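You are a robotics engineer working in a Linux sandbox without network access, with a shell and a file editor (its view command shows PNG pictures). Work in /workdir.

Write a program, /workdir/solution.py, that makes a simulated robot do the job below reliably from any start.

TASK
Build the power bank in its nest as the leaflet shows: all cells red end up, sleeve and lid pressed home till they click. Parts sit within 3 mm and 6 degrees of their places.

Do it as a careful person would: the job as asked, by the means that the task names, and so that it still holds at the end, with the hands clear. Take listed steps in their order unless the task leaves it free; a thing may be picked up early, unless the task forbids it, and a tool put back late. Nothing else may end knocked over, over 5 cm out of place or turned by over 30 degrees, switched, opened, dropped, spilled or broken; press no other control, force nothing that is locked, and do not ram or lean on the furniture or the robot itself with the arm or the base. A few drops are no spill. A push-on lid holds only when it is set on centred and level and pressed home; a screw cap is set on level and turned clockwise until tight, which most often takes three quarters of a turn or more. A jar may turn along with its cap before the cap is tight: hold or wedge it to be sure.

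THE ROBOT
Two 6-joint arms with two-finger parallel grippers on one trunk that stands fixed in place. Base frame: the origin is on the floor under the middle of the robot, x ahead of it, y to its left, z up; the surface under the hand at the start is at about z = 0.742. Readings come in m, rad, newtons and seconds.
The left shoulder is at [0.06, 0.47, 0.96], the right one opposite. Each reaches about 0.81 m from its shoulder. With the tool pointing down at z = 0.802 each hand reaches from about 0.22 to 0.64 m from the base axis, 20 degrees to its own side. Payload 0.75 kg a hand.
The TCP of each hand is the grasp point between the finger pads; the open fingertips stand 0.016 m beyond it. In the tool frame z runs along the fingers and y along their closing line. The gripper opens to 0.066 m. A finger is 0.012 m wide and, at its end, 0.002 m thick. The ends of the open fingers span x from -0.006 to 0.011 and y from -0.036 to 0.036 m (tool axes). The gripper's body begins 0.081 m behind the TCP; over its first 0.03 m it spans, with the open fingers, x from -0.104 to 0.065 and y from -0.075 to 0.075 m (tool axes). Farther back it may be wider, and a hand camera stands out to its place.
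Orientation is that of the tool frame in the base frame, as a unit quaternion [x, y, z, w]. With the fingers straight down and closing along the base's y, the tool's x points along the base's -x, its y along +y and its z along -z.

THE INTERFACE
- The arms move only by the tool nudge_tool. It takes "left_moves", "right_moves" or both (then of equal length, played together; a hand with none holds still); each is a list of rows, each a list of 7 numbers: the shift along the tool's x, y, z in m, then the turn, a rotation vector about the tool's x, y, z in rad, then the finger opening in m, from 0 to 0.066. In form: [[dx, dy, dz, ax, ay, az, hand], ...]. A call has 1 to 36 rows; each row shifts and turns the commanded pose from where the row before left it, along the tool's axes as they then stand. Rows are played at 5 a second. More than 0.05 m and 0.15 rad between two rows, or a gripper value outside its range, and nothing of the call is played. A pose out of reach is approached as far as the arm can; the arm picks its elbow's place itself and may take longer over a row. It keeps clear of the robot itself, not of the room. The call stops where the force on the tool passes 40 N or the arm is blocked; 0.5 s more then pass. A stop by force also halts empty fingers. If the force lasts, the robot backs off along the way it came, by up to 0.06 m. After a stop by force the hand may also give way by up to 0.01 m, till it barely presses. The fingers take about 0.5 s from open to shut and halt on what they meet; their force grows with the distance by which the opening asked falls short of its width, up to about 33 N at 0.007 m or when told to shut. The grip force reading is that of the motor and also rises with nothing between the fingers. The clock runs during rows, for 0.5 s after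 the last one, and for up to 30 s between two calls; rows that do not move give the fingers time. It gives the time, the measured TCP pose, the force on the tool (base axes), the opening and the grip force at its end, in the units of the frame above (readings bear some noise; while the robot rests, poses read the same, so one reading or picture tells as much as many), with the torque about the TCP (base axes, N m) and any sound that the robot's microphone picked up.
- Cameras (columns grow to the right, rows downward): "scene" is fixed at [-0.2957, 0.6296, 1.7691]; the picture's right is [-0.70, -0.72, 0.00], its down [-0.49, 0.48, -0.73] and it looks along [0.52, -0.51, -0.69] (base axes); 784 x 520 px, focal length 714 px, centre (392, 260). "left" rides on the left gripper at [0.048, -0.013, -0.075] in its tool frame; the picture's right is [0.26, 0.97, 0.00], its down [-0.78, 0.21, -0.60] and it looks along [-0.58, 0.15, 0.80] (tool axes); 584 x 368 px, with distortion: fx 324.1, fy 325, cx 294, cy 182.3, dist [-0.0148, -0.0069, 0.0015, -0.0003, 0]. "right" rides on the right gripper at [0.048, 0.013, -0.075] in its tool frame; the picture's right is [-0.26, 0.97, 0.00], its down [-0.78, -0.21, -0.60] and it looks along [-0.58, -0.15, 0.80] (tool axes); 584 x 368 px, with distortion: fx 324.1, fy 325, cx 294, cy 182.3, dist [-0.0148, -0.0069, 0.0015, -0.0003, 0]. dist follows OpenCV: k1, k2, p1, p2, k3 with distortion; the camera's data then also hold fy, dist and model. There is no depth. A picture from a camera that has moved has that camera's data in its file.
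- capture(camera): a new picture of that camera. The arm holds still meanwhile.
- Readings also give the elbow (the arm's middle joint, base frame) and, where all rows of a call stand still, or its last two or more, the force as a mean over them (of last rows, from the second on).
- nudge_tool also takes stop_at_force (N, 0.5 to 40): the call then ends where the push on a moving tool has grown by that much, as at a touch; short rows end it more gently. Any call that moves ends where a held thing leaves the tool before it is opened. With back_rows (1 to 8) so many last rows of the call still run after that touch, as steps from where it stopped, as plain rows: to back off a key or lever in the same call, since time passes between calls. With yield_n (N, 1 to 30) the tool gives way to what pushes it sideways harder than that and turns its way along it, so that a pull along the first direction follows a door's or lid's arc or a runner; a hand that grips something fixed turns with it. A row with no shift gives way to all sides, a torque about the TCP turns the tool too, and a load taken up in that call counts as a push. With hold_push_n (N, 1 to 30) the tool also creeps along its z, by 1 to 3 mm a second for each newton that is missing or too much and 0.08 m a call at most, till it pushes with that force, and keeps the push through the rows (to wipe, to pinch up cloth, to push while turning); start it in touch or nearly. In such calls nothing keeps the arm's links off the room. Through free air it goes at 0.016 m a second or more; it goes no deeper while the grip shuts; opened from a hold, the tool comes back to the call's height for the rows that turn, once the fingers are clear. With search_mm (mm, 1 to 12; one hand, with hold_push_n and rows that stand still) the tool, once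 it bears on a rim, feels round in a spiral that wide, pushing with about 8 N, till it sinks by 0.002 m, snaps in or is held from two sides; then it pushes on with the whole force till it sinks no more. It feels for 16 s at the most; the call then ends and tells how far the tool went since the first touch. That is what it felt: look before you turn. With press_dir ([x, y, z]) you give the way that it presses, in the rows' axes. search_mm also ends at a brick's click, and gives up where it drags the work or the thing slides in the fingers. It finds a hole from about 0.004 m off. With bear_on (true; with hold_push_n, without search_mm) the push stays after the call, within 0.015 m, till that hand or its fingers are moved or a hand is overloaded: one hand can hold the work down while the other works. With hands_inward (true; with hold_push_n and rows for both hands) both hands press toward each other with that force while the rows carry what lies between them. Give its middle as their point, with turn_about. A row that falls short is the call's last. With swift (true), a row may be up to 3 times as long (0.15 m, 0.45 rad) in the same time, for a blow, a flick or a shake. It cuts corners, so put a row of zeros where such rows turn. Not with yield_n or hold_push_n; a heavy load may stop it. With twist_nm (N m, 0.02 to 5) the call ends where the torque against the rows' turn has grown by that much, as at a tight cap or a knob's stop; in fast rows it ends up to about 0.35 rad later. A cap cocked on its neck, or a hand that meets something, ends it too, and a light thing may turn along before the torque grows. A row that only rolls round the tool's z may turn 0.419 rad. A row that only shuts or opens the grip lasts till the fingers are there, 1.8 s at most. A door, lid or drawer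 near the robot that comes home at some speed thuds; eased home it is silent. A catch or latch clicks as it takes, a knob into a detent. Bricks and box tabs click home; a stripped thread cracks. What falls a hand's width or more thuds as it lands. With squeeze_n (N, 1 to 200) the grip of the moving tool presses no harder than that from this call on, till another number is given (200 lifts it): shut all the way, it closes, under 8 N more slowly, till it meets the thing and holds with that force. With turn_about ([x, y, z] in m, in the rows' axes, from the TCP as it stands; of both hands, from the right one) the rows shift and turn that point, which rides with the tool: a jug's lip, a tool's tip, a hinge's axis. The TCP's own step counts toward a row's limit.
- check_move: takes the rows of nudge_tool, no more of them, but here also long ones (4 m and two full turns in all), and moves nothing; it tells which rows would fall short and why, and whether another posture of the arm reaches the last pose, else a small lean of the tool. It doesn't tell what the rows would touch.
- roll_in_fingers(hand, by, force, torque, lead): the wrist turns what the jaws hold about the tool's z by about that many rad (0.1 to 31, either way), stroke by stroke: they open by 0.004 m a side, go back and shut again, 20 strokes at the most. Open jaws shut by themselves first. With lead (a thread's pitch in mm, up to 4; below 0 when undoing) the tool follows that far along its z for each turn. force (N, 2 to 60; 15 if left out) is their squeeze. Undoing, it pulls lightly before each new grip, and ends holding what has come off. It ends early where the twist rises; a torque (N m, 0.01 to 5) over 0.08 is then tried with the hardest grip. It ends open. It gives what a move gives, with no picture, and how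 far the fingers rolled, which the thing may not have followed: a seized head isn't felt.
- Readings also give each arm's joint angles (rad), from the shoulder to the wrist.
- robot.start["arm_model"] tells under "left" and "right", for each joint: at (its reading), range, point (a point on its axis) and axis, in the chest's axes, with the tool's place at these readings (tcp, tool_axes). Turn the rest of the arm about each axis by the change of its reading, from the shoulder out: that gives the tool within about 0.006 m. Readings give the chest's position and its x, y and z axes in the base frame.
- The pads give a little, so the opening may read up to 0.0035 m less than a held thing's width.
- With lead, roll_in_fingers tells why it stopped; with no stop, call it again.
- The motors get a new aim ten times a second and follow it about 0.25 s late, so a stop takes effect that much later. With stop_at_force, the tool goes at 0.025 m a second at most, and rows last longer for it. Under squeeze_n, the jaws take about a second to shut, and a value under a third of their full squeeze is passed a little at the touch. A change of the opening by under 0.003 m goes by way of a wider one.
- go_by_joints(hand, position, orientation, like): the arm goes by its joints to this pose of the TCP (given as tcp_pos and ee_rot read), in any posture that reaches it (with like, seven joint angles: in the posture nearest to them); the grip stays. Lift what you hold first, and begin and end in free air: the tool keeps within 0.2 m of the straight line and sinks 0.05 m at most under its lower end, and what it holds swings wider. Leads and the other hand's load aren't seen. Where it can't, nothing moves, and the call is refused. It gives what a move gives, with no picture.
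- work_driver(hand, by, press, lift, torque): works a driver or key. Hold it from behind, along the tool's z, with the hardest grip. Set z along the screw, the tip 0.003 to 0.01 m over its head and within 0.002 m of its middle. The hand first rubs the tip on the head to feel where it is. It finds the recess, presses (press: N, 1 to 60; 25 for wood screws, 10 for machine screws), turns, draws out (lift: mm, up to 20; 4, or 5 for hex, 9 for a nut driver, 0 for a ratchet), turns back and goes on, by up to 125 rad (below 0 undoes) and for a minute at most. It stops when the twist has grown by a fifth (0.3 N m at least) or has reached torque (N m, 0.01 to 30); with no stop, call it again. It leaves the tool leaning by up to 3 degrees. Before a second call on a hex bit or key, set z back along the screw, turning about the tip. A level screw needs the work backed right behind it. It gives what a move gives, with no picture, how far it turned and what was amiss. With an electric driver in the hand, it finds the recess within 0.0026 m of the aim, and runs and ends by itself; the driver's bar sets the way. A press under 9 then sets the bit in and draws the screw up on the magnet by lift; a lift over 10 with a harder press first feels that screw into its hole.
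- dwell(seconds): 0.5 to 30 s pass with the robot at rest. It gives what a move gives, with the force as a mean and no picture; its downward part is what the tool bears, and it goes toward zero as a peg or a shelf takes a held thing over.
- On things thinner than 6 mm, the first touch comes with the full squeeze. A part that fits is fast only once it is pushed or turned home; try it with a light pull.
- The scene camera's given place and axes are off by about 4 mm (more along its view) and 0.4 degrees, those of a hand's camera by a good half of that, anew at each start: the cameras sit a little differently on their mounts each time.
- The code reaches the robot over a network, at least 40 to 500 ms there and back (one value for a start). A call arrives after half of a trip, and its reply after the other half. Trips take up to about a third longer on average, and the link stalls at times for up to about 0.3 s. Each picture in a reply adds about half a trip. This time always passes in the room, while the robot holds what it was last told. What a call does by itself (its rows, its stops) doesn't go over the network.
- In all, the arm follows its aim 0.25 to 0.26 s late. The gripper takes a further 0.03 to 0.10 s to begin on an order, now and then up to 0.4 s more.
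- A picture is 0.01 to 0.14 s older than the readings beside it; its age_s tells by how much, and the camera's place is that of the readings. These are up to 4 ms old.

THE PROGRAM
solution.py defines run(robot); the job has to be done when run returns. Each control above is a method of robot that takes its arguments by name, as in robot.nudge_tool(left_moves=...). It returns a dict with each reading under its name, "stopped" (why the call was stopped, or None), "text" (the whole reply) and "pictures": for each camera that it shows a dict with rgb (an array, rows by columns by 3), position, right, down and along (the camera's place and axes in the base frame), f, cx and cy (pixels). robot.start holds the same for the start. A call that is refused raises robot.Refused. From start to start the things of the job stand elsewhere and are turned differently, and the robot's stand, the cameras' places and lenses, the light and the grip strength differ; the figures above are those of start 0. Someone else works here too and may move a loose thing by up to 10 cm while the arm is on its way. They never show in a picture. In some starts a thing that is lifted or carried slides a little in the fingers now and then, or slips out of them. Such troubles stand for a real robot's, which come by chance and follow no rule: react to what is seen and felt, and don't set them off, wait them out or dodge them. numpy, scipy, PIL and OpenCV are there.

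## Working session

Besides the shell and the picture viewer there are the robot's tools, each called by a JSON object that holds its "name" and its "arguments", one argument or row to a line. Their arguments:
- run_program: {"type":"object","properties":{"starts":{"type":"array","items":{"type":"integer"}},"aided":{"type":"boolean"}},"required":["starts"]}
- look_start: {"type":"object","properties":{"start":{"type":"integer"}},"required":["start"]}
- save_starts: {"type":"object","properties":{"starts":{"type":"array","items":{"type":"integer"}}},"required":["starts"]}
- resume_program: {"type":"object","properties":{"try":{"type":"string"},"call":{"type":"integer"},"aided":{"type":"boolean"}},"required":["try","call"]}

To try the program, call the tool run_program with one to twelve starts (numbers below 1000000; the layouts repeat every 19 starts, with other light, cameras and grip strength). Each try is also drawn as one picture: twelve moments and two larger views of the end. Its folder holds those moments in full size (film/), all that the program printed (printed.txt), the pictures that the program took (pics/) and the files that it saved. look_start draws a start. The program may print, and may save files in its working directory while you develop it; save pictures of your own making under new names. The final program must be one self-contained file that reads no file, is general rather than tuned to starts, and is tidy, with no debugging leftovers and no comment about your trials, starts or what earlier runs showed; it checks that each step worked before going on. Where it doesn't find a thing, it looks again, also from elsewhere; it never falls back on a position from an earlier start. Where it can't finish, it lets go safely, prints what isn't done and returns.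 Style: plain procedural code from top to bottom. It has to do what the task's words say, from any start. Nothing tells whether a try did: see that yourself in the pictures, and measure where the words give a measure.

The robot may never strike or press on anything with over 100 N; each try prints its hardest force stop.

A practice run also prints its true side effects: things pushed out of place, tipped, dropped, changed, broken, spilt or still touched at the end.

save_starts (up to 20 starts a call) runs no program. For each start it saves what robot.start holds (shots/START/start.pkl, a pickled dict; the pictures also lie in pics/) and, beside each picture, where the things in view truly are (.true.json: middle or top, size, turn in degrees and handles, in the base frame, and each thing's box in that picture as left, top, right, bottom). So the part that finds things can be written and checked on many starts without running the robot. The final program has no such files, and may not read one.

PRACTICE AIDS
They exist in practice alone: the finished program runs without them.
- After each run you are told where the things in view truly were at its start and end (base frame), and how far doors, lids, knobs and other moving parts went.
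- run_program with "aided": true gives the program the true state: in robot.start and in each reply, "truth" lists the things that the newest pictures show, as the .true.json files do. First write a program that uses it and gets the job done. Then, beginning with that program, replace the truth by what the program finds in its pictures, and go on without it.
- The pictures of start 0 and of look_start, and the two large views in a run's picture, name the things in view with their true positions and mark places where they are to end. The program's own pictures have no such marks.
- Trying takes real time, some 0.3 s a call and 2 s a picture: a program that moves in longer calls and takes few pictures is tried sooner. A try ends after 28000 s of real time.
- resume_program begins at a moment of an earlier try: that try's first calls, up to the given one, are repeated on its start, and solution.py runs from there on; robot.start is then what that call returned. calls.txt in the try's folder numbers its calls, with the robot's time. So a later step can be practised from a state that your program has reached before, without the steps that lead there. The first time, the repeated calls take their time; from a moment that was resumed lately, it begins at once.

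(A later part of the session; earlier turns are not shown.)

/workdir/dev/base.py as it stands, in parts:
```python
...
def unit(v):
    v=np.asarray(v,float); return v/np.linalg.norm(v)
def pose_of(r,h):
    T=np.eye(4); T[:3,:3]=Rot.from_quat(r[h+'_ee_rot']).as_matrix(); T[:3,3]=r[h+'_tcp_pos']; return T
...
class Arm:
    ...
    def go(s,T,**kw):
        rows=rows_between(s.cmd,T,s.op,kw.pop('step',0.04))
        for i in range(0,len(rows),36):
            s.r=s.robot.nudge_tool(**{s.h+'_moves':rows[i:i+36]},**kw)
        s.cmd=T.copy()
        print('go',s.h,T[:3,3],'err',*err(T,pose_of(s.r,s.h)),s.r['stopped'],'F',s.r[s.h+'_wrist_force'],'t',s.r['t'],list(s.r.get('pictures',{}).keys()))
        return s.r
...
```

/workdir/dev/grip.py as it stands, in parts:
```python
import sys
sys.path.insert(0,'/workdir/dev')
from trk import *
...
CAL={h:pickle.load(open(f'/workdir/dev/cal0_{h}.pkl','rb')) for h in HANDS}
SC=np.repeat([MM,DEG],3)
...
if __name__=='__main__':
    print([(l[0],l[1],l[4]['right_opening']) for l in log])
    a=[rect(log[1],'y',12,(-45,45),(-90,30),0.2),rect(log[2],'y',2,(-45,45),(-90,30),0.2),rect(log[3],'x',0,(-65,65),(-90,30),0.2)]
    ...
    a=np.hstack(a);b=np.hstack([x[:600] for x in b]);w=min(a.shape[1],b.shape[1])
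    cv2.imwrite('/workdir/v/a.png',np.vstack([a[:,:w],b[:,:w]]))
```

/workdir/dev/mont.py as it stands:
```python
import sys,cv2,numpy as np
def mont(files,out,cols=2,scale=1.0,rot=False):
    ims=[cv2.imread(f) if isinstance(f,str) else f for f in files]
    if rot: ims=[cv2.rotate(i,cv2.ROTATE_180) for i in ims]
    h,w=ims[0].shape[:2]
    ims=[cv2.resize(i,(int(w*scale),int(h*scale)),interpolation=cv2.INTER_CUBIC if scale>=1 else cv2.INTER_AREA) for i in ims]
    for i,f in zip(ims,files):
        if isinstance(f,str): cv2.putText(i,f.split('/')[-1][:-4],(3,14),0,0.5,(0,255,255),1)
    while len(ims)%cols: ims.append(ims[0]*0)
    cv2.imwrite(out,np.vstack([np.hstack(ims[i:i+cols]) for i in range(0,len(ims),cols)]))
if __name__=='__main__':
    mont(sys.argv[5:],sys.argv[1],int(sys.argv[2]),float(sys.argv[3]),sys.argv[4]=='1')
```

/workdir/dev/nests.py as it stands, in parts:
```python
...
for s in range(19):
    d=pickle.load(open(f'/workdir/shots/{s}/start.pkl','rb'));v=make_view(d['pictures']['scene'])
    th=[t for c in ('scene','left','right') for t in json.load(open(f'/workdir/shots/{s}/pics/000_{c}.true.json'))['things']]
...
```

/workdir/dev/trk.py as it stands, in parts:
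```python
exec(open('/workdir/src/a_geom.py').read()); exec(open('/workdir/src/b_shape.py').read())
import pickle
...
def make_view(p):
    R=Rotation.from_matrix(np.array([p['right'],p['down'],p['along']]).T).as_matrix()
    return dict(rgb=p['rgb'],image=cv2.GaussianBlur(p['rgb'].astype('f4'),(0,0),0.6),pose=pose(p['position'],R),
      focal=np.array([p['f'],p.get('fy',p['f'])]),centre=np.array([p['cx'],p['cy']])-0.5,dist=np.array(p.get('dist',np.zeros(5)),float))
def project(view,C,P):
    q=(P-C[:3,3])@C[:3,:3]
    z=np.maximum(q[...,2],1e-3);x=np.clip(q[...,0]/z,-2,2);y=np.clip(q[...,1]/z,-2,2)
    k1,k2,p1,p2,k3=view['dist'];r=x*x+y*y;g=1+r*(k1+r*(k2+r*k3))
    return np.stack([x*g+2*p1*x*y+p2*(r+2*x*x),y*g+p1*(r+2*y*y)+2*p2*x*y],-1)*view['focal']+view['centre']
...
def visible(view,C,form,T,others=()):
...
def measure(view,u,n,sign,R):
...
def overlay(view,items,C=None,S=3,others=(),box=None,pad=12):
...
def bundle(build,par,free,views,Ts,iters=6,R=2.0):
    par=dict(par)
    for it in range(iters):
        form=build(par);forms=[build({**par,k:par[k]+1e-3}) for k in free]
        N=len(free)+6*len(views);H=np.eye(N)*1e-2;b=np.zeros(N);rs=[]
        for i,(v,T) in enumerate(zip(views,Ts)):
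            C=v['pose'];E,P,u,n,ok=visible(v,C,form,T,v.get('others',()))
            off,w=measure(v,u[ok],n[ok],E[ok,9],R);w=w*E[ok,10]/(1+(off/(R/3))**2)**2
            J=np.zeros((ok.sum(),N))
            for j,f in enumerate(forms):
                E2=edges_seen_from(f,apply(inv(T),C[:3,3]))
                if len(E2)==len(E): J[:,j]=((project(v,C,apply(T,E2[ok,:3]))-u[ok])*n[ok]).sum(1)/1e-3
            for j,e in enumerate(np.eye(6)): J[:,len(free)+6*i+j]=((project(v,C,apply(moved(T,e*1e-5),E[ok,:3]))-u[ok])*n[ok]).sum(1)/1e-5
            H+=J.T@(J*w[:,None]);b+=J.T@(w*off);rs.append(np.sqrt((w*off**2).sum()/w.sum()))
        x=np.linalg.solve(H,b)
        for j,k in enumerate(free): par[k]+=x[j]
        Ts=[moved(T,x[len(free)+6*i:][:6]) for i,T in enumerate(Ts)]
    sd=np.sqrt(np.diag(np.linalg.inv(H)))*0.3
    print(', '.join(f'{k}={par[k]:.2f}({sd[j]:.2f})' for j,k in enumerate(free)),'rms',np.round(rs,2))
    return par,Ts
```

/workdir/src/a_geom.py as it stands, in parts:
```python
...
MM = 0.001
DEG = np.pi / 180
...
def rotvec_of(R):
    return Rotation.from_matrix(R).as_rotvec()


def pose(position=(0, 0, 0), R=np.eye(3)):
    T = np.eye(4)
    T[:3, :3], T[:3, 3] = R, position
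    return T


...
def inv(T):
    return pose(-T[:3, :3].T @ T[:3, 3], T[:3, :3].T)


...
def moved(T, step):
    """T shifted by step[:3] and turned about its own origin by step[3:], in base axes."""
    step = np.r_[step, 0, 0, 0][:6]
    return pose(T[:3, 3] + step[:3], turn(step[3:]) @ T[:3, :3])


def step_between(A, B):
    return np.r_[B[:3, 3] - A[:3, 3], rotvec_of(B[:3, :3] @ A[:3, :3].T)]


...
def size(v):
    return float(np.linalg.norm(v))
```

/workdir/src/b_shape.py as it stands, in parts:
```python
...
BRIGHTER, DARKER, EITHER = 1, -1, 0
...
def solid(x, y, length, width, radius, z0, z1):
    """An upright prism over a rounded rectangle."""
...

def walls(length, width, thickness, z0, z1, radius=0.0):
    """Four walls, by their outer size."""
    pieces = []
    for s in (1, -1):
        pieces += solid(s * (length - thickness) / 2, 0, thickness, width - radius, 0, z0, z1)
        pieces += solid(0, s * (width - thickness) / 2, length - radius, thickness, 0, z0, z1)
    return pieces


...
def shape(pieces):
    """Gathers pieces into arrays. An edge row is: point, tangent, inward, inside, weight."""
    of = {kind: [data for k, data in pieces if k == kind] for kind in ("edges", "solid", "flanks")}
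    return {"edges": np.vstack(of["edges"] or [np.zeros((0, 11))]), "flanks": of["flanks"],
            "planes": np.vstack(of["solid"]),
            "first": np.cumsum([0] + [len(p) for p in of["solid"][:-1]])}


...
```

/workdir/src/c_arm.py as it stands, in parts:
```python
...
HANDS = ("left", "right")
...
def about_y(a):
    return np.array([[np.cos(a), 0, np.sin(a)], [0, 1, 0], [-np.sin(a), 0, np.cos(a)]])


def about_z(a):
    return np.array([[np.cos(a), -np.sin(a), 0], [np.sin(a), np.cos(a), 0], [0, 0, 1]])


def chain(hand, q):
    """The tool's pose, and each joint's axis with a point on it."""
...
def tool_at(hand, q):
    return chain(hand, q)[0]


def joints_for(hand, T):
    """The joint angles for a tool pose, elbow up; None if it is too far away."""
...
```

View /workdir/v/b.png

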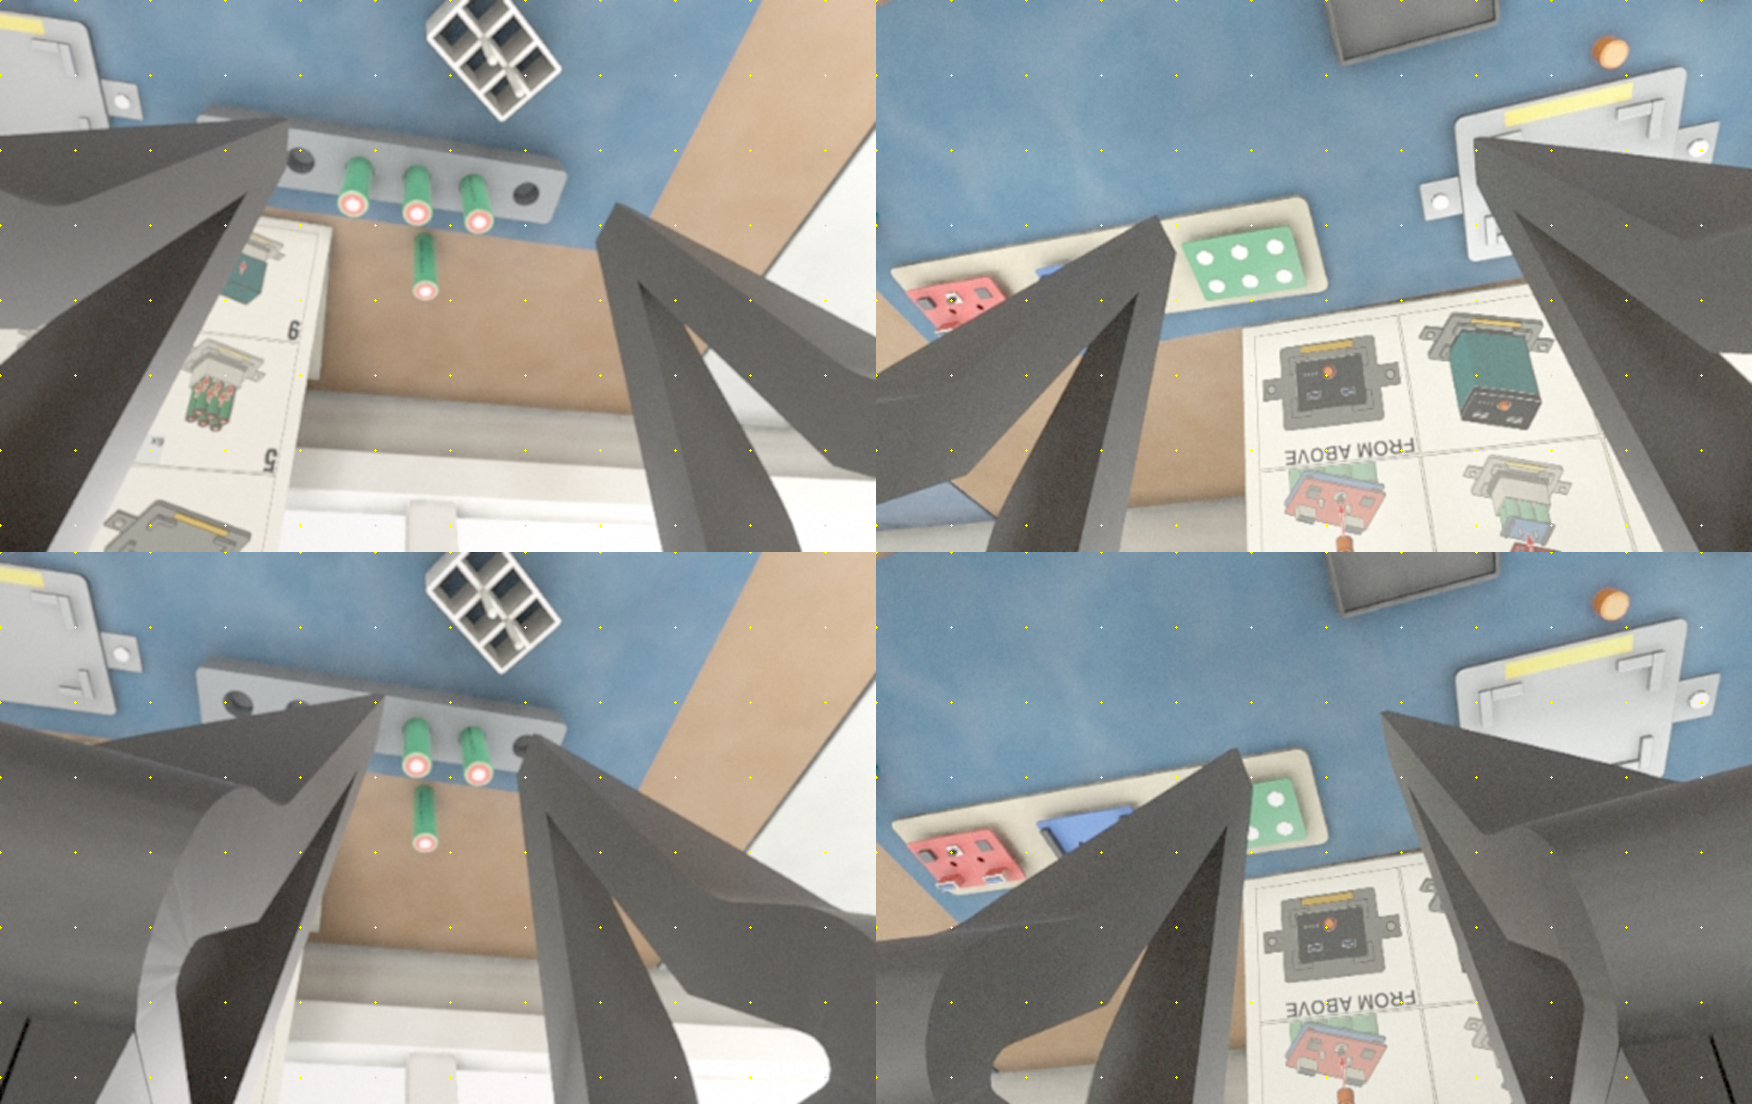

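```bash
cd /workdir; python3 - <<'E'
s=open('src/b_shape.py').read()
s=s.replace('''def walls(''','''def hull(corners):
    """The convex solid spanned by some corners."""
    planes = ConvexHull(np.array(corners) * MM).equations
    return [("solid", np.unique(planes.round(6), axis=0) * (1, 1, 1, -1))]


def line(start, end, inward, inside=EITHER, weight=1.0):
    start, end = np.array(start, float), np.array(end, float)
    n = int(size(end - start) / 2.3 + 1)
    rows = np.tile(np.r_[start, unit(end - start), unit(inward), inside, weight], (n, 1))
    rows[:, :3] = (start + np.outer((np.arange(n) + 0.8) / (n + 0.6), end - start)) * MM
    return [("edges", rows)]


def walls(''',1)
open('src/b_shape.py','w').write(s)
E
cat > dev/fitfinger.py <<'E'
import sys
sys.path.insert(0,'/workdir/dev')
from grip import *
from types import SimpleNamespace as NS
from base import pose_of
def jaws(p,op):
    p=NS(**p);s=[]
    for k in (1,-1):
        f=lambda x,y,z:(x,k*(y+op/2),z)
        s+=line(f(p.x0,p.y0,p.z0),f(p.x3,p.y3,-20),(0.3,k,0))+line(f(p.x1,p.y1,p.z0),f(p.x4,p.y4,-15),(-1,0,-.3))+line(f(p.x0+1,p.yt,p.z0),f(p.x1-1,p.yt,p.z0),(0,k,-1),weight=2)
    return shape(s+solid(0,0,1,1,0,-200,-199))
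par=dict(x0=-0.5,y0=0,z0=15,x3=-15,y3=3.8,x1=9.5,y1=1.5,x4=16,y4=14,yt=0)
V=[]
for i,l in enumerate(log):
    for h in HANDS:
        op=l[4][h+'_opening']*1000
        if op<25 or (i<10 and h=='left'): continue
        v=make_view(l[2 if h=='left' else 3]);V.append((v,op,(0,h)))
MO={(0,h):moved(CAL[h][0],CAL[h][1][12:18]*SC) for h in HANDS};M0={(0,h):CAL[h][0] for h in HANDS}
def solve(par,free,V,Rs,sig0=0.3):
  keys=sorted({k for _,_,k in V})
  for R in Rs:
    N=len(free)+6*len(keys);H=np.eye(N)*1e-2;b=np.zeros(N);rs=[]
    for j,k in enumerate(keys):
        i=len(free)+6*j;w=1/(np.repeat([sig0 if k[0]==0 else 2.5,.25],3)*SC)**2*0.5
        ref=M00[k[1]] if k[0]==0 else M0[k]
        H[i:i+6,i:i+6]+=np.diag(w);b[i:i+6]+=w*step_between(MO[k],ref)
    for v,op,k in V:
        C=MO[k];form=jaws(par,op);E,P,u,n,ok=visible(v,C,form,np.eye(4))
        off,w=measure(v,u[ok],n[ok],E[ok,9],R);w=w*E[ok,10]/(1+(off/(R/2))**2)**2
        J=np.zeros((ok.sum(),N))
        for j,f in enumerate(free):
            E2=jaws({**par,f:par[f]+1e-3},op)['edges']
            if len(E2)==len(E): J[:,j]=((project(v,C,E2[ok,:3])-u[ok])*n[ok]).sum(1)/1e-3
        for j,e in enumerate(np.eye(6)): J[:,len(free)+6*keys.index(k)+j]=((project(v,moved(C,e*1e-5),P[ok])-u[ok])*n[ok]).sum(1)/1e-5
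        H+=J.T@(J*w[:,None]);b+=J.T@(w*off);rs.append(np.sqrt((w*off**2).sum()/w.sum()))
    x=np.linalg.solve(H,b)
    for j,f in enumerate(free): par[f]+=x[j]
    for j,k in enumerate(keys): MO[k]=moved(MO[k],x[len(free)+6*j:][:6])
  sd=np.sqrt(np.diag(np.linalg.inv(H)))*0.5
  print(', '.join(f'{k}={par[k]:.2f}({sd[j]:.2f})' for j,k in enumerate(free)),'rms',np.round(rs,2))
M00={h:MO[(0,h)].copy() for h in HANDS}
solve(par,list(par),V,(14,10,8,6,4,3,2,2,2))
for k in MO: print(k,step_between(M0[k],MO[k])/SC,step_between(M0[k],M00[k[1]])/SC)
mont([overlay(v,[(jaws(par,op),np.eye(4))],MO[k]) for v,op,k in V[-6:]],'/workdir/v/a.png',3,0.8)
V2=[]
for s in range(1,19):
    d=pickle.load(open(f'/workdir/shots/{s}/start.pkl','rb'))
    for h in HANDS:
        v=make_view(d['pictures'][h]);k=(s,h);M0[k]=inv(pose_of(d,h))@v['pose'];MO[k]=M0[k].copy();V2.append((v,d[h+'_opening']*1000,k))
solve(par,[],V2,(20,16,12,10,8,6,4,3,2,2,2))
D=np.array([step_between(M0[k],MO[k])/SC for _,_,k in V2]);print(D[:12]);print(D[::2].mean(0),D[1::2].mean(0),D.std(0))
print([M0[(s,'left')][:3,3] for s in range(5)])
E
python3 dev/fitfinger.py
```

```text
x0=-1.27(0.28), y0=-0.11(0.07), z0=15.93(0.25), x3=-14.01(0.24), y3=3.37(0.08), x1=8.45(0.27), y1=2.16(0.29), x4=14.81(0.23), y4=15.20(0.28), yt=-0.08(0.05) rms [0.12 0.17 0.16 0.15 0.13 0.11 0.13 0.13 0.15 0.19 0.16 0.13]
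(0, 'left') [-2.9325 -1.5449  2.3345  0.0629  0.1043  0.1137] [-2.8987 -1.2575  2.3029 -0.0214  0.0791  0.0349]
(0, 'right') [ 2.006   0.2583  1.3725 -0.0761 -0.06   -0.0524] [ 1.9723  0.2669  1.4042 -0.0872 -0.0213  0.0087]
 rms [0.14 0.18 0.42 0.15 0.19 0.15 0.14 0.37 0.13 0.19 0.15 0.12 0.16 0.39 0.13 0.19 0.14 0.12 0.14 0.17 0.14 0.14 0.16 0.16 0.17 0.4  0.12 0.2  0.12 0.32 0.15 0.33 0.13 0.17 0.39 0.17]
[[-4.2802 -0.0341  2.1492  0.0374 -0.152  -0.1471]
 [-4.3463 -0.0552  5.9548 -0.1459 -0.2867 -0.0799]
 [ 2.8955  1.1025  0.4864 -0.2514  0.1191  0.8044]
 [-0.3983 -0.7767  1.2077 -0.1266  0.0756  0.1255]
 [ 0.8115  1.1778  4.6309  0.1575 -0.0518  0.0132]
 [ 3.8431 -1.3424 -0.9414  0.0455  0.1417  0.072 ]
 [-1.5691  1.4711 -1.279   0.2511 -0.0712 -0.346 ]
 [-1.2054 -1.2575  9.6092  0.1121  0.057  -0.4004]
 [ 1.1025 -0.8749  0.0422 -0.0258  0.0535 -0.0836]
 [ 1.4675 -0.2126  2.3354 -0.071   0.068   0.0795]
 [-0.2957 -1.4372  3.0342  0.1085  0.0598 -0.1888]
 [-0.0308  1.4794 -1.9439  0.0328 -0.1403  0.0195]]
[ 0.2682  0.1022  0.3955  0.0125 -0.0113  0.0386] [ 0.5285 -0.4944  0.9783 -0.0091  0.032  -0.03  ] [1.9732 1.382  3.271  0.1434 0.1102 0.3262]
[array([ 0.0482, -0.0122, -0.0747]), array([ 0.0484, -0.0131, -0.0747]), array([ 0.0475, -0.012 , -0.0746]), array([ 0.0477, -0.012 , -0.0749]), array([ 0.0468, -0.0128, -0.0747])]
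```

```bash
cd /workdir; cat >> dev/fitfinger.py <<'E'
mont([overlay(v,[(jaws(par,op),np.eye(4))],MO[k],box=(292,150,190)) for v,op,k in [V2[i] for i in (1,2,7,13,25,34)]],'/workdir/v/a.png',3,0.9)
print(np.array([(M0[k][:3,:3].T@(MO[k][:3,3]-M0[k][:3,3]))*1000 for _,_,k in V2]).std(0))
E
python3 dev/fitfinger.py | tail -1
```

```text
[1.4912 1.8023 3.3293]
```

View /workdir/v/a.png

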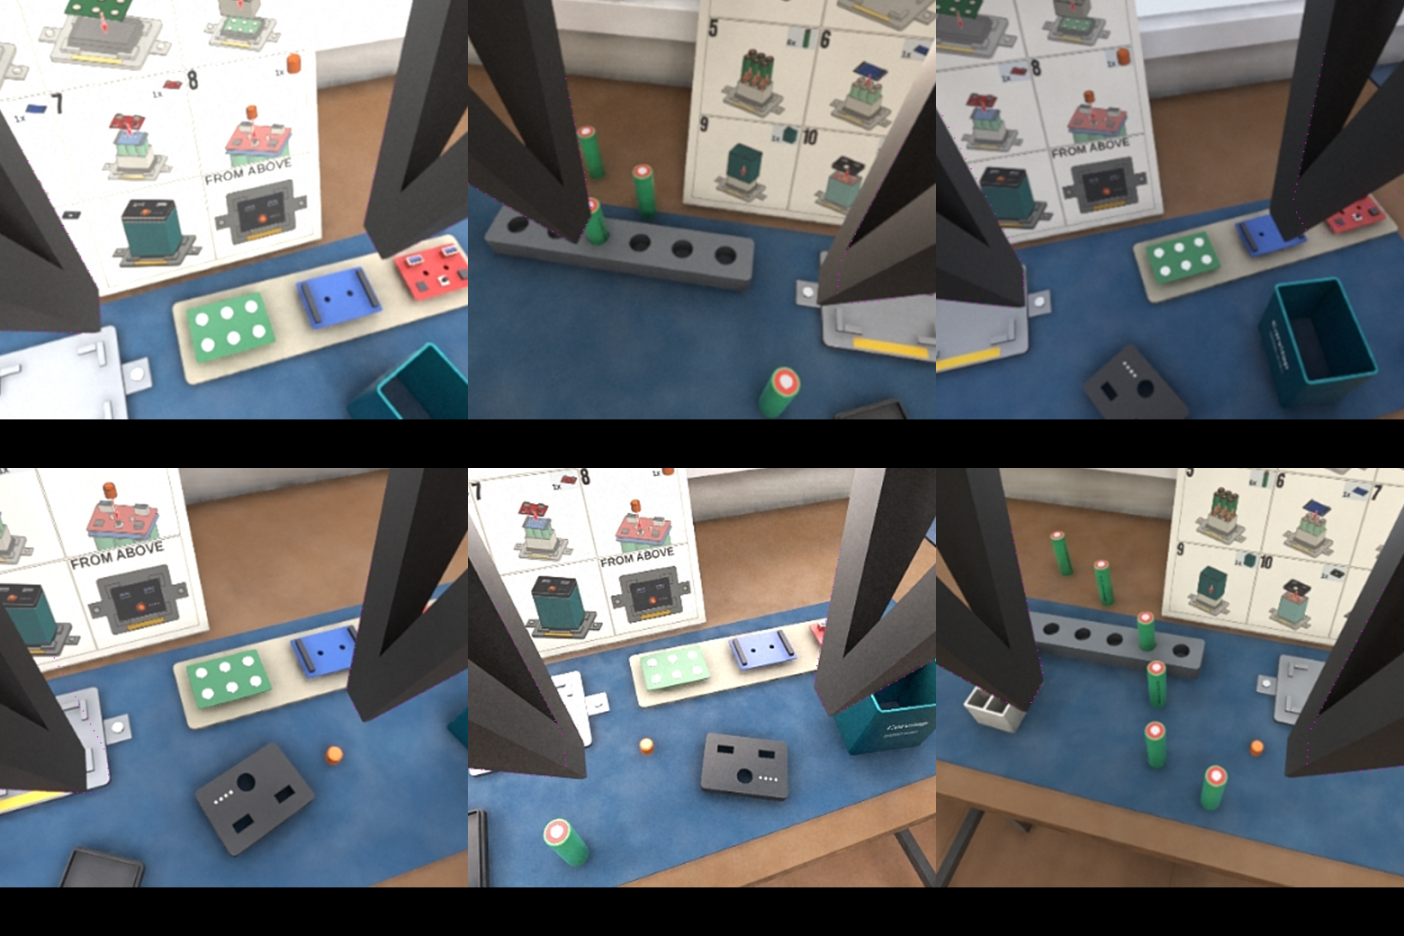

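```bash
cd /workdir; cat > dev/e5.py <<'E'
import pickle
from types import SimpleNamespace
np.set_printoptions(precision=2,suppress=True,linewidth=200)
def read_joints(r,hand):
    q=np.array(r[hand+'_joint angles'])[[0,1,3,4,5,6]]*((-1,1,1,-1,1,-1) if hand=='left' else 1)
    T,axes,points=chain(hand,q)
    seen=pose(r[hand+'_tcp_pos'],Rotation.from_quat(r[hand+'_ee_rot']).as_matrix())
    J=np.c_[np.cross(axes,T[:3,3]-points),axes].T
    w=np.repeat([1/0.05e-3,1/0.6e-3],3)
    return q+np.linalg.lstsq(np.r_[J*w[:,None],np.eye(6)/0.55e-3],np.r_[step_between(T,seen)*w,np.zeros(6)],rcond=None)[0]
def tool_pose(p,az,tilt,roll=0):
    return pose(p,about_z(az*DEG)@about_y((180-tilt)*DEG)@about_z(roll*DEG))
def run(robot):
    log=[]
    for hand,sg in (('right',1),('left',-1)):
        T0=tool_pose([0.34,-0.08*sg,0.93],45*sg,10)
        r=robot.go_by_joints(hand=hand,position=list(T0[:3,3]),orientation=list(Rotation.from_matrix(T0[:3,:3]).as_quat()))
        A=SimpleNamespace(aim=joints_for(hand,T0),q=read_joints(r,hand),sag=np.zeros(6),b=np.array([4,13,8,3,4,3])*1e-3,P=np.tile(np.diag([8e-3,3e-3])**2,(6,1,1)))
        print(r['text'][:700])
        def play(aims,still=1):
            rows=[];T=tool_at(hand,A.aim)
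            for a in aims:
                n=int(np.abs(a-A.aim).max()/0.04)+1
                for k in range(1,n+1):
                    U=tool_at(hand,A.aim+(a-A.aim)*k/n);D=inv(T)@U;T=U
                    rows.append([*D[:3,3],*rotvec_of(D[:3,:3]),0.066])
                A.aim=a
            rows+=[[0]*6+[0.066]]*still
            for i in range(0,len(rows),36): r=robot.nudge_tool(**{hand+'_moves':[[float(x) for x in w] for w in rows[i:i+36]]})
            if r['stopped']: print(r['stopped'])
            A.q=read_joints(r,hand);return r
        def follow(path,tag,still=1):
            q=A.q.copy();q0=q.copy();aims=[];way=np.zeros(6);run=np.zeros(6)
            for p in path:
                d=p-q;go=np.abs(d)>2e-4
                run=np.where(go&(np.sign(d)!=way),0,run)+np.where(go,np.abs(d),0)
                way=np.where(go,np.sign(d),way);q=np.where(go,p,q)
                aims.append(q+A.sag+way*A.b)
            r=play(aims,still)
            A.P[:,0,0]+=(0.015*size(A.q-q0))**2+1e-4**2
            for j in range(6):
                if way[j] and (run[j]>0.02 or (A.q[j]-q0[j])*way[j]>3e-4 or run[j]>1e-3):
                    H=np.array([1,way[j]]);K=A.P[j]@H/(H@A.P[j]@H+(4e-4)**2+(0.02*min(run[j],0.04))**2)
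                    e=A.aim[j]-A.q[j]-A.sag[j]-way[j]*A.b[j]
                    A.sag[j]+=K[0]*e;A.b[j]+=K[1]*e;A.P[j]-=np.outer(K,H@A.P[j])
            e=step_between(tool_at(hand,path[-1]),tool_at(hand,A.q))
            log.append((hand,tag,q0,path[-1],A.aim.copy(),A.q.copy(),way,A.sag.copy(),A.b.copy(),e,r[hand+'_wrist_force'],r[hand+'_moment']))
        rng=np.random.default_rng(1)
        for P in (tool_pose([0.40,-0.02*sg,0.92],90*sg,25),tool_pose([0.3,-0.3*sg,0.90],20*sg,0),tool_pose([0.42,-0.02*sg,0.90],90*sg,20,180)):
            q=joints_for(hand,P)
            follow([q],'far')
            for i in range(3): follow([q],'fix%d'%i)
            for i in range(3):
                U=moved(P,rng.normal(size=6)*np.repeat([1.5*MM,0.5*DEG],3))
                for k in range(2): follow([joints_for(hand,U)],'small%d'%k)
            for i in range(1,7): follow([joints_for(hand,moved(U,[0,0,-(i*3-k)*MM])) for k in (2,1,0)],'down')
            follow([joints_for(hand,moved(U,[0,0,-(18+k*3)*MM])) for k in range(1,9)],'longdown')
            follow([joints_for(hand,moved(U,[0,0,-(42-k*3)*MM])) for k in range(1,9)],'longup')
        follow([joints_for(hand,tool_pose([0.25,-0.35*sg,1.0],20*sg,0))],'far')
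    pickle.dump(log,open('log.pkl','wb'))
E
cat src/a_geom.py src/c_arm.py dev/e5.py > solution.py
```

```text
(no output)
```

{"name": "run_program", "arguments": {
  "starts": [2,9]
}}

```text
start 2: the program ran to its end; ended at 213 s after 116 calls; force stops 0; side effects: none; picture: runs/007_start2/film.png
truly, at the start (base frame, m): bottom cap middle [0.326, -0.039, 0.749], turned 22.0 degrees; green contact board middle [0.465, -0.22, 0.756], turned -90.0 degrees; cell cage middle [0.445, 0.407, 0.782], turned 91.0 degrees; cell middle [0.379, 0.336, 0.774], turned 134.0 degrees; cell middle [0.561, 0.253, 0.772], turned 169.0 degrees; cell middle [0.465, 0.215, 0.779], turned -10.0 degrees; cell middle [0.516, 0.182, 0.774], turned 95.0 degrees; cell middle [0.353, 0.045, 0.774], turned 109.0 degrees; cell middle [0.362, -0.142, 0.774], turned -126.0 degrees; blue contact board middle [0.465, -0.32, 0.759], turned -90.0 degrees; red control board middle [0.465, -0.42, 0.76], turned -90.0 degrees; power button middle [0.353, -0.194, 0.748], turned 164.0 degrees; sleeve middle [0.334, -0.413, 0.781], turned -106.0 degrees; port lid middle [0.352, -0.306, 0.749], turned 157.0 degrees; cell stand middle [0.465, 0.195, 0.753], turned -90.0 degrees; board rest middle [0.465, -0.32, 0.748], turned -90.0 degrees
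truly, at the end (base frame, m): bottom cap middle [0.326, -0.039, 0.749], turned 22.0 degrees; green contact board middle [0.465, -0.22, 0.756], turned -90.0 degrees; cell cage middle [0.445, 0.407, 0.782], turned 91.0 degrees; cell middle [0.379, 0.336, 0.774], turned 134.0 degrees; cell middle [0.561, 0.253, 0.772], turned 169.0 degrees; cell middle [0.465, 0.215, 0.779], turned -10.0 degrees; cell middle [0.516, 0.182, 0.774], turned 95.0 degrees; cell middle [0.353, 0.045, 0.774], turned 109.0 degrees; cell middle [0.362, -0.142, 0.774], turned -126.0 degrees; blue contact board middle [0.465, -0.32, 0.759], turned -90.0 degrees; red control board middle [0.465, -0.42, 0.76], turned -90.0 degrees; power button middle [0.353, -0.194, 0.748], turned 164.0 degrees; sleeve middle [0.334, -0.413, 0.781], turned -106.0 degrees; port lid middle [0.352, -0.306, 0.749], turned 157.0 degrees; board rest middle [0.465, -0.32, 0.748], turned -90.0 degrees; cell stand middle [0.465, 0.195, 0.753], turned -90.0 degrees
t: 1.3
left_tcp_pos: [0.3345, 0.1113, 1.0021]
left_ee_rot: [0.003, 1.0, 0.006, -0.004]
left_wrist_force: [-1.8, 2.4, -1.3]
left_moment: [-0.19, -0.17, 0.03]
left_opening: 0.0661
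left_finger_force: 0.0
left_joint angles: [0.918, 0.339, 0.0, 1.304, 0.0, 1.515, 0.913]
left_elbow: [0.1551, 0.346, 1.2229]
right_tcp_pos: [0.3393, -0.081, 0.9279]
right_ee_rot: [-0.378, 0.922, 0.031, 0.075]
right_wrist_force: [1.9, 2.4, 4.8]
right_moment: [-0.15, 0.28, -0.05]
right_opening: 0.0661
right_finger_force: 0.1
right_joint angles: [0.96, 0.363, 0.0, 1.527, -0.031, 1.093, 0.194]
right_elbow: [0.153, -0.337, 1.2189]
chest position: [0.0001, 0.0002, 0.9599]
chest axes: [[1.0, 0.0, 0.0], [0.0, 1.0, 0.0], [0.0,
t: 108.1
left_tcp_pos: [0.3392, 0.0811, 0.9274]
left_ee_rot: [0.377, 0.923, -0.03, 0.075]
left_wrist_force: [1.7, -1.1, 4.8]
left_moment: [0.15, 0.25, 0.05]
left_opening: 0.0661
left_finger_force: 0.1
left_joint angles: [0.962, 0.363, 0.0, 1.529, -0.035, 1.091, 0.199]
left_elbow: [0.153, 0.3369, 1.219]
right_tcp_pos: [0.2485, -0.3497, 1.0036]
right_ee_rot: [-0.172, 0.985, 0.006, 0.011]
right_wrist_force: [6.3, 4.7, 2.1]
right_moment: [0.17, -0.09, -0.03]
right_opening: 0.0661
right_finger_force: 0.0
right_joint angles: [0.565, -0.45, 0.0, 2.197, 0.003, 1.368, 0.218]
right_elbow: [-0.0049, -0.5109, 1.256]
chest position: [0.0001, 0.0002, 0.9599]
chest axes: [[1.0, 0.0, 0.0], [0.0, 1.0, 0.0],

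start 9: the program ran to its end; ended at 243 s after 116 calls; force stops 0; side effects: none; picture: runs/007_start9/film.png
truly, at the start (base frame, m): bottom cap middle [0.378, -0.061, 0.749], turned -129.0 degrees; green contact board middle [0.498, -0.159, 0.756], turned -91.0 degrees; cell cage middle [0.372, 0.233, 0.782], turned 145.0 degrees; cell middle [0.58, 0.351, 0.772], turned -129.0 degrees; cell middle [0.415, 0.375, 0.774], turned 138.0 degrees; cell middle [0.502, 0.258, 0.779], turned -3.0 degrees; cell middle [0.506, 0.218, 0.779], turned 37.0 degrees; cell middle [0.345, 0.125, 0.774], turned 86.0 degrees; cell middle [0.437, 0.157, 0.774], turned 18.0 degrees; blue contact board middle [0.496, -0.259, 0.759], turned -91.0 degrees; red control board middle [0.495, -0.359, 0.76], turned -91.0 degrees; sleeve middle [0.42, -0.448, 0.781], turned -2.0 degrees; port lid middle [0.372, -0.204, 0.749], turned -122.0 degrees; board rest middle [0.496, -0.259, 0.748], turned -91.0 degrees; leaflet middle [0.671, -0.055, 0.873], turned -91.0 degrees; cell stand middle [0.504, 0.238, 0.753], turned -83.0 degrees
truly, at the end (base frame, m): bottom cap middle [0.378, -0.061, 0.749], turned -129.0 degrees; green contact board middle [0.498, -0.159, 0.756], turned -91.0 degrees; cell cage middle [0.372, 0.233, 0.782], turned 145.0 degrees; cell middle [0.58, 0.351, 0.772], turned -129.0 degrees; cell middle [0.415, 0.375, 0.774], turned 138.0 degrees; cell middle [0.502, 0.258, 0.779], turned -3.0 degrees; cell middle [0.506, 0.218, 0.779], turned 37.0 degrees; cell middle [0.345, 0.125, 0.774], turned 86.0 degrees; cell middle [0.437, 0.157, 0.774], turned 18.0 degrees; blue contact board middle [0.496, -0.259, 0.759], turned -91.0 degrees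; red control board middle [0.495, -0.359, 0.76], turned -91.0 degrees; power button middle [0.363, -0.297, 0.748], turned -25.0 degrees; sleeve middle [0.42, -0.448, 0.781], turned -2.0 degrees; port lid middle [0.372, -0.204, 0.749], turned -122.0 degrees; board rest middle [0.496, -0.259, 0.748], turned -91.0 degrees; cell stand middle [0.504, 0.238, 0.753], turned -83.0 degrees
t: 1.4
left_tcp_pos: [0.2691, 0.1042, 1.0657]
left_ee_rot: [0.002, 1.0, 0.007, -0.005]
left_wrist_force: [2.0, -1.4, 2.8]
left_moment: [0.17, -0.03, -0.02]
left_opening: 0.066
left_finger_force: 0.0
left_joint angles: [1.051, 0.227, 0.0, 1.255, 0.002, 1.676, 1.045]
left_elbow: [0.123, 0.361, 1.239]
right_tcp_pos: [0.3377, -0.0805, 0.9271]
right_ee_rot: [-0.38, 0.921, 0.032, 0.076]
right_wrist_force: [0.5, 1.6, 3.9]
right_moment: [-0.07, 0.17, -0.05]
right_opening: 0.066
right_finger_force: 0.0
right_joint angles: [0.963, 0.361, 0.0, 1.534, -0.033, 1.084, 0.194]
right_elbow: [0.152, -0.3371, 1.2199]
chest position: [-0.0001, -0.0001, 0.96]
chest axes: [[1.0, 0.0, 0.0], [0.0, 1.0, 0.0], [0.0, 
t: 123.1
left_tcp_pos: [0.3387, 0.0809, 0.9277]
left_ee_rot: [0.378, 0.922, -0.031, 0.076]
left_wrist_force: [1.0, -1.8, 4.3]
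left_moment: [0.11, 0.24, 0.05]
left_opening: 0.066
left_finger_force: 0.0
left_joint angles: [0.962, 0.361, 0.0, 1.531, -0.035, 1.089, 0.195]
left_elbow: [0.1531, 0.337, 1.2201]
right_tcp_pos: [0.2493, -0.3516, 1.0051]
right_ee_rot: [-0.17, 0.985, 0.004, 0.013]
right_wrist_force: [6.1, 3.4, 0.9]
right_moment: [0.13, 0.03, -0.01]
right_opening: 0.066
right_finger_force: 0.1
right_joint angles: [0.562, -0.454, 0.0, 2.194, -0.002, 1.374, 0.218]
right_elbow: [-0.0058, -0.511, 1.2561]
chest position: [-0.0001, -0.0001, 0.96]
chest axes: [[1.0, 0.0, 0.0], [0.0, 1.0, 0.0],
```

```bash
cd /workdir; python3 - <<'E'
import pickle,numpy as np
np.set_printoptions(precision=1,suppress=True,linewidth=220,floatmode='fixed')
L=pickle.load(open('runs/007_start2/log.pkl','rb'))
for l in L[:56]:
    h,tag,q0,qt,aim,q,way,sag,b,e,F,M=l
    print(f'{tag:8s}','e mm',(e[:3]*1000).round(2).tolist(),'deg',np.degrees(e[3:]).round(2).tolist(),'qerr',(q-qt)*1000,''.join('-0+'[int(w)+1] for w in way),*(('sag',sag*1000,'b',b*1000) if tag in('far','fix2','longup') else ''))
for s in (2,9):
  L=pickle.load(open(f'runs/007_start{s}/log.pkl','rb'))
  for tag in ('far','fix0','fix1','fix2','small0','small1','down','longdown','longup'):
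    E=np.array([l[9] for l in L if l[1]==tag]);print(s,tag,(np.sqrt((E**2).mean(0))*np.repeat([1000,57.3],3)).round(2).tolist())
E
```

```text
far      e mm [-1.07, -2.77, -13.92] deg [-1.15, 1.14, 0.02] qerr [-2.5 21.3  5.6  1.5  2.3 -2.8] -+-+-- sag [  2.5 -20.8  -5.5  -1.4  -2.2   2.8] b [ 3.9 12.5  8.1  3.0  4.0  2.9]
fix0     e mm [1.11, 1.04, -2.8] deg [-0.34, -0.1, -0.05] qerr [ 1.8  9.6 -8.7 -7.4  0.7  5.5] +----+
fix1     e mm [-1.15, -1.84, -1.02] deg [-0.17, -0.12, 0.18] qerr [ 0.1 -5.7 12.5 -1.8 -5.1 -4.6] --++--
fix2     e mm [-1.55, -1.74, -2.6] deg [-0.49, 0.42, 0.24] qerr [-0.5  1.8  3.5 -0.4  7.2 -2.4] 0+-+++ sag [  1.5 -23.6  -6.0   3.4  -2.9   3.4] b [ 3.1 15.2  2.7  0.0  0.5 -0.7]
small0   e mm [-0.98, 0.53, -1.31] deg [0.3, 0.14, -0.18] qerr [ 0.6 -1.4  8.5  6.8 -9.5 -1.2] ++--++
small1   e mm [-1.01, -0.03, -0.81] deg [-0.02, 0.17, -0.04] qerr [ 0.8 -0.5  3.6  2.0 -1.1  0.6] -+--++
small0   e mm [1.34, 1.28, 1.83] deg [-0.0, -0.24, -0.14] qerr [  1.2   2.5 -10.7  -5.8   3.6   7.0] --++--
small1   e mm [0.71, 0.34, 1.26] deg [-0.03, -0.25, -0.16] qerr [ 1.1 -0.9 -3.0 -5.6 -0.3  5.8] --++--
small0   e mm [-0.28, -0.1, 0.8] deg [-0.22, -0.14, 0.28] qerr [ 1.3 -0.4 -3.3 -5.0  5.2 -0.4] --++--
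small1   e mm [-0.98, 0.67, -1.78] deg [-0.07, 0.52, -0.12] qerr [ 0.5  5.1 -3.0  4.7  4.3  3.0] -+++-+
down     e mm [0.85, 0.07, -0.38] deg [0.06, 0.01, -0.13] qerr [-1.2  1.9 -1.6  0.8 -1.1  0.6] -+++--
down     e mm [-1.53, 0.5, -0.47] deg [-0.03, 0.0, 0.27] qerr [ 2.5 -0.7  2.7  0.8 -0.8 -3.1] ++++--
down     e mm [-0.25, 0.4, 0.82] deg [0.35, -0.01, -0.05] qerr [-0.5 -2.9  4.0  5.9 -4.9 -3.4] -+++--
down     e mm [-0.95, -0.79, -0.07] deg [-0.1, 0.17, -0.06] qerr [ 0.0 -2.5  4.0  0.5  1.4  1.5] ++++--
down     e mm [0.12, -0.13, 2.21] deg [0.06, -0.12, -0.02] qerr [-0.0 -3.9 -0.5 -1.6  1.8  1.5] 0+++--
down     e mm [0.55, -0.5, -0.5] deg [-0.09, -0.24, -0.07] qerr [ 0.2 -0.8  2.7 -4.4 -4.3  1.5] 0+++--
longdown e mm [-0.06, 0.09, 1.51] deg [-0.02, 0.04, 0.0] qerr [ 0.1 -1.6 -2.6 -1.2  4.5  2.3] 0+++--
longup   e mm [-0.01, 0.15, -1.87] deg [-0.0, 0.17, -0.07] qerr [-0.4  3.5  0.3  2.6 -1.8 -0.6] 0---++ sag [ -0.8 -24.0  -5.2   2.1  -1.6  -3.6] b [ 2.7 14.9  6.0  3.3  2.7  0.4]
far      e mm [1.14, 0.41, 5.92] deg [0.71, -0.83, 0.07] qerr [ -2.3 -19.3  -0.9   2.2   1.3  -4.7] --+-++ sag [ 1.6 -4.7 -4.3 -0.1 -2.9  1.1] b [ 2.7 14.9  6.0  3.3  2.7  0.4]
fix0     e mm [-0.67, -0.45, -3.71] deg [-0.17, 0.4, 0.02] qerr [-1.0  9.5  3.7  2.0 -5.7 -2.5] +++--+
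fix1     e mm [0.0, 0.69, 1.11] deg [-0.04, -0.21, 0.07] qerr [ 3.7 -2.5 -1.5 -3.1  1.5  4.2] +---++
fix2     e mm [-0.85, 1.53, -3.11] deg [-0.08, 0.49, -0.26] qerr [ 3.3 11.4 -1.0  4.6 -2.7  5.4] -+++-- sag [ -1.3 -16.2  -6.2  -2.2   2.3  -1.9] b [ 3.0 13.6  5.8  2.6  1.9  1.0]
small0   e mm [0.32, -0.77, 1.6] deg [0.22, -0.18, -0.22] qerr [-3.7 -6.6  1.3  1.7  0.5 -0.8] ---++-
small1   e mm [0.1, -0.75, -1.39] deg [-0.33, 0.12, 0.42] qerr [ 0.2  4.7  0.0 -4.3  0.3 -4.9] ++---+
small0   e mm [1.37, 0.76, 2.66] deg [0.07, -0.1, 0.18] qerr [-0.6 -1.8 -8.5  0.0  8.1 -3.9] +-+--+
small1   e mm [0.11, -0.03, -0.63] deg [-0.12, 0.18, 0.19] qerr [-0.4  3.7 -1.8  0.2  1.8 -3.8] +++0-+
small0   e mm [-0.84, 0.31, -0.44] deg [-0.07, 0.06, -0.14] qerr [ 2.8  0.2  1.5 -0.7 -0.3  5.6] -+-+--
small1   e mm [-0.03, 0.38, 0.32] deg [0.13, 0.02, -0.02] qerr [-0.3 -0.6 -0.5  2.6  0.2 -1.3] -0-++-
down     e mm [0.37, -0.62, -1.34] deg [-0.27, 0.02, 0.2] qerr [ 0.0  4.3  0.2 -4.4 -1.5 -1.1] +++--+
down     e mm [0.56, 0.17, -0.39] deg [-0.07, -0.09, -0.43] qerr [ 0.7  2.0 -0.9 -2.3 -1.9  9.5] 0+++-+
down     e mm [-0.56, -0.55, 0.2] deg [0.05, -0.17, 0.08] qerr [ 0.2 -4.4  4.5 -1.2 -3.0 -0.6] -+++--
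down     e mm [0.05, -0.11, 0.67] deg [0.11, -0.14, -0.03] qerr [-0.6 -3.3  1.3  0.4 -1.0 -0.3] -+++-+
down     e mm [-0.23, -0.09, -0.24] deg [-0.11, 0.18, 0.35] qerr [ 0.1  2.0 -1.5  0.1  3.2 -6.0] +++---
down     e mm [0.38, 0.58, -0.26] deg [0.04, 0.04, 0.08] qerr [ 0.3  2.6 -2.1  1.2 -0.2 -1.8] 0++0--
longdown e mm [-0.12, -0.42, 0.34] deg [0.07, -0.06, 0.11] qerr [-1.2 -2.6  2.0  0.6 -0.9 -3.6] -+++--
longup   e mm [0.15, 1.59, 1.47] deg [0.13, -0.3, -0.0] qerr [ 4.9 -3.5 -1.8 -1.3 -0.4  5.7] +---++ sag [ -3.6 -13.1  -3.8   1.9  -0.6  -1.3] b [ 2.9 12.7  6.5  1.8  2.2  0.8]
far      e mm [-0.41, -1.98, -5.12] deg [-0.27, 0.63, -0.06] qerr [-3.6  5.8  6.1  5.8  0.1 -4.1] ++-+++ sag [  0.0 -18.9  -9.9  -4.0  -0.7   2.8] b [ 2.9 12.7  6.5  1.8  2.2  0.8]
fix0     e mm [0.34, -1.49, -3.43] deg [-0.27, 0.3, -0.1] qerr [-2.5  4.5  2.5  0.8  0.2 -0.9] +---0+
fix1     e mm [2.07, 0.46, 0.78] deg [0.06, -0.23, 0.03] qerr [-1.6  3.7 -9.1 -2.0  2.2 -1.1] +----+
fix2     e mm [0.05, 0.74, 0.38] deg [-0.02, -0.03, 0.01] qerr [ 1.1  1.8 -4.5 -1.3  2.2  2.0] +-++-+ sag [  2.4 -25.2  -5.4  -3.0  -2.5   2.4] b [ 2.9 12.9  6.9  1.9  2.2  0.8]
small0   e mm [-0.28, -0.87, -0.19] deg [-0.24, -0.1, 0.22] qerr [ 0.4 -1.2  1.9 -3.9  1.8 -2.1] 0-+--+
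small1   e mm [1.3, 0.59, 0.42] deg [0.24, -0.42, -0.12] qerr [ 0.0 -1.1  1.7 -2.1 -8.9  0.5] -+-+-+
small0   e mm [-1.45, -0.16, 1.64] deg [0.34, -0.1, -0.17] qerr [  1.1 -10.0  13.8   3.3  -9.8   0.7] -+-++-
small1   e mm [-0.54, 0.75, 0.45] deg [0.15, 0.06, -0.04] qerr [ 0.9 -0.6  0.1  2.4 -1.0  0.9] -+--+-
small0   e mm [-0.56, 0.12, -0.3] deg [-0.08, 0.24, -0.03] qerr [ 0.3  1.8 -2.6  1.4  4.4  1.8] ++--++
small1   e mm [-0.64, -0.68, -2.51] deg [-0.23, 0.16, 0.09] qerr [ 0.2  2.3  3.5 -0.4 -0.6 -1.5] --+---
down     e mm [-0.17, -0.38, 0.49] deg [-0.19, -0.03, 0.14] qerr [ 0.4 -0.3 -1.9 -2.9  4.4 -0.1] 0+++--
down     e mm [0.05, -0.07, 1.59] deg [-0.17, -0.06, 0.13] qerr [ 0.6 -0.3 -5.7 -3.7  7.4  1.1] -+++--
down     e mm [0.75, 0.31, 1.71] deg [-0.11, -0.13, 0.03] qerr [ 0.4  1.1 -8.2 -4.1  6.6  2.6] -+++--
down     e mm [-1.23, -0.39, -2.09] deg [0.0, 0.32, -0.09] qerr [-0.1  0.3  6.7  4.5 -3.2 -0.6] -+++--
down     e mm [-0.16, 0.37, -0.39] deg [0.08, 0.12, -0.13] qerr [ 0.1  1.1 -0.3  2.1 -0.7  1.7] 0+++--
down     e mm [0.25, 0.52, 1.38] deg [0.18, -0.08, -0.24] qerr [ 0.3 -2.2 -0.1  0.3 -1.9  4.1] 0+++--
longdown e mm [1.04, 0.38, 2.41] deg [0.2, -0.31, -0.14] qerr [-0.2 -3.9 -0.4 -2.0 -2.7  2.4] -+++--
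longup   e mm [-0.38, 0.06, -2.79] deg [-0.5, 0.12, 0.38] qerr [ 1.6  8.5 -7.8 -4.8  7.9 -1.8] 0---++ sag [  1.3 -25.4  -5.9   4.1  -3.2  -0.6] b [ 2.9 13.4  7.0  2.3  2.8  0.8]
far      e mm [-1.25, 0.52, 3.84] deg [0.97, -1.15, -0.17] qerr [  1.8 -23.6   5.0   3.6  -7.4   4.1] --+-+- sag [ -0.5  -1.8 -10.8   0.5   4.2  -4.6] b [ 2.9 13.4  7.0  2.3  2.8  0.8]
far      e mm [-0.28, 3.05, -13.0] deg [1.26, 0.94, 0.18] qerr [ 2.2 20.0  4.1  4.4  2.4 -3.2] ++---+ sag [ -2.2 -19.5  -4.0  -4.3  -2.3   3.1] b [ 4.0 12.6  8.1  3.1  4.1  3.1]
2 far [1.34, 1.78, 8.21, 0.87, 0.97, 0.25]
2 fix0 [1.32, 1.3, 3.09, 0.31, 0.27, 0.29]
2 fix1 [1.17, 0.92, 1.28, 0.14, 0.15, 0.14]
2 fix2 [0.92, 1.3, 2.13, 0.26, 0.28, 0.18]
2 small0 [0.81, 0.69, 1.82, 0.18, 0.24, 0.21]
2 small1 [0.77, 0.63, 1.56, 0.2, 0.3, 0.14]
2 down [0.61, 0.48, 1.24, 0.15, 0.17, 0.17]
2 longdown [0.64, 0.49, 1.38, 0.1, 0.22, 0.13]
2 longup [0.58, 0.78, 2.97, 0.27, 0.3, 0.26]
9 far [1.17, 1.88, 8.24, 0.93, 0.87, 0.18]
9 fix0 [1.42, 1.6, 2.99, 0.32, 0.38, 0.2]
9 fix1 [0.86, 0.89, 1.98, 0.16, 0.17, 0.22]
9 fix2 [1.14, 1.03, 1.32, 0.25, 0.29, 0.18]
9 small0 [0.41, 0.48, 1.64, 0.1, 0.15, 0.15]
9 small1 [0.61, 0.62, 1.59, 0.23, 0.28, 0.15]
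9 down [0.47, 0.46, 0.76, 0.14, 0.17, 0.18]
9 longdown [0.82, 0.66, 0.91, 0.15, 0.15, 0.09]
9 longup [0.91, 0.78, 3.19, 0.33, 0.31, 0.21]
```

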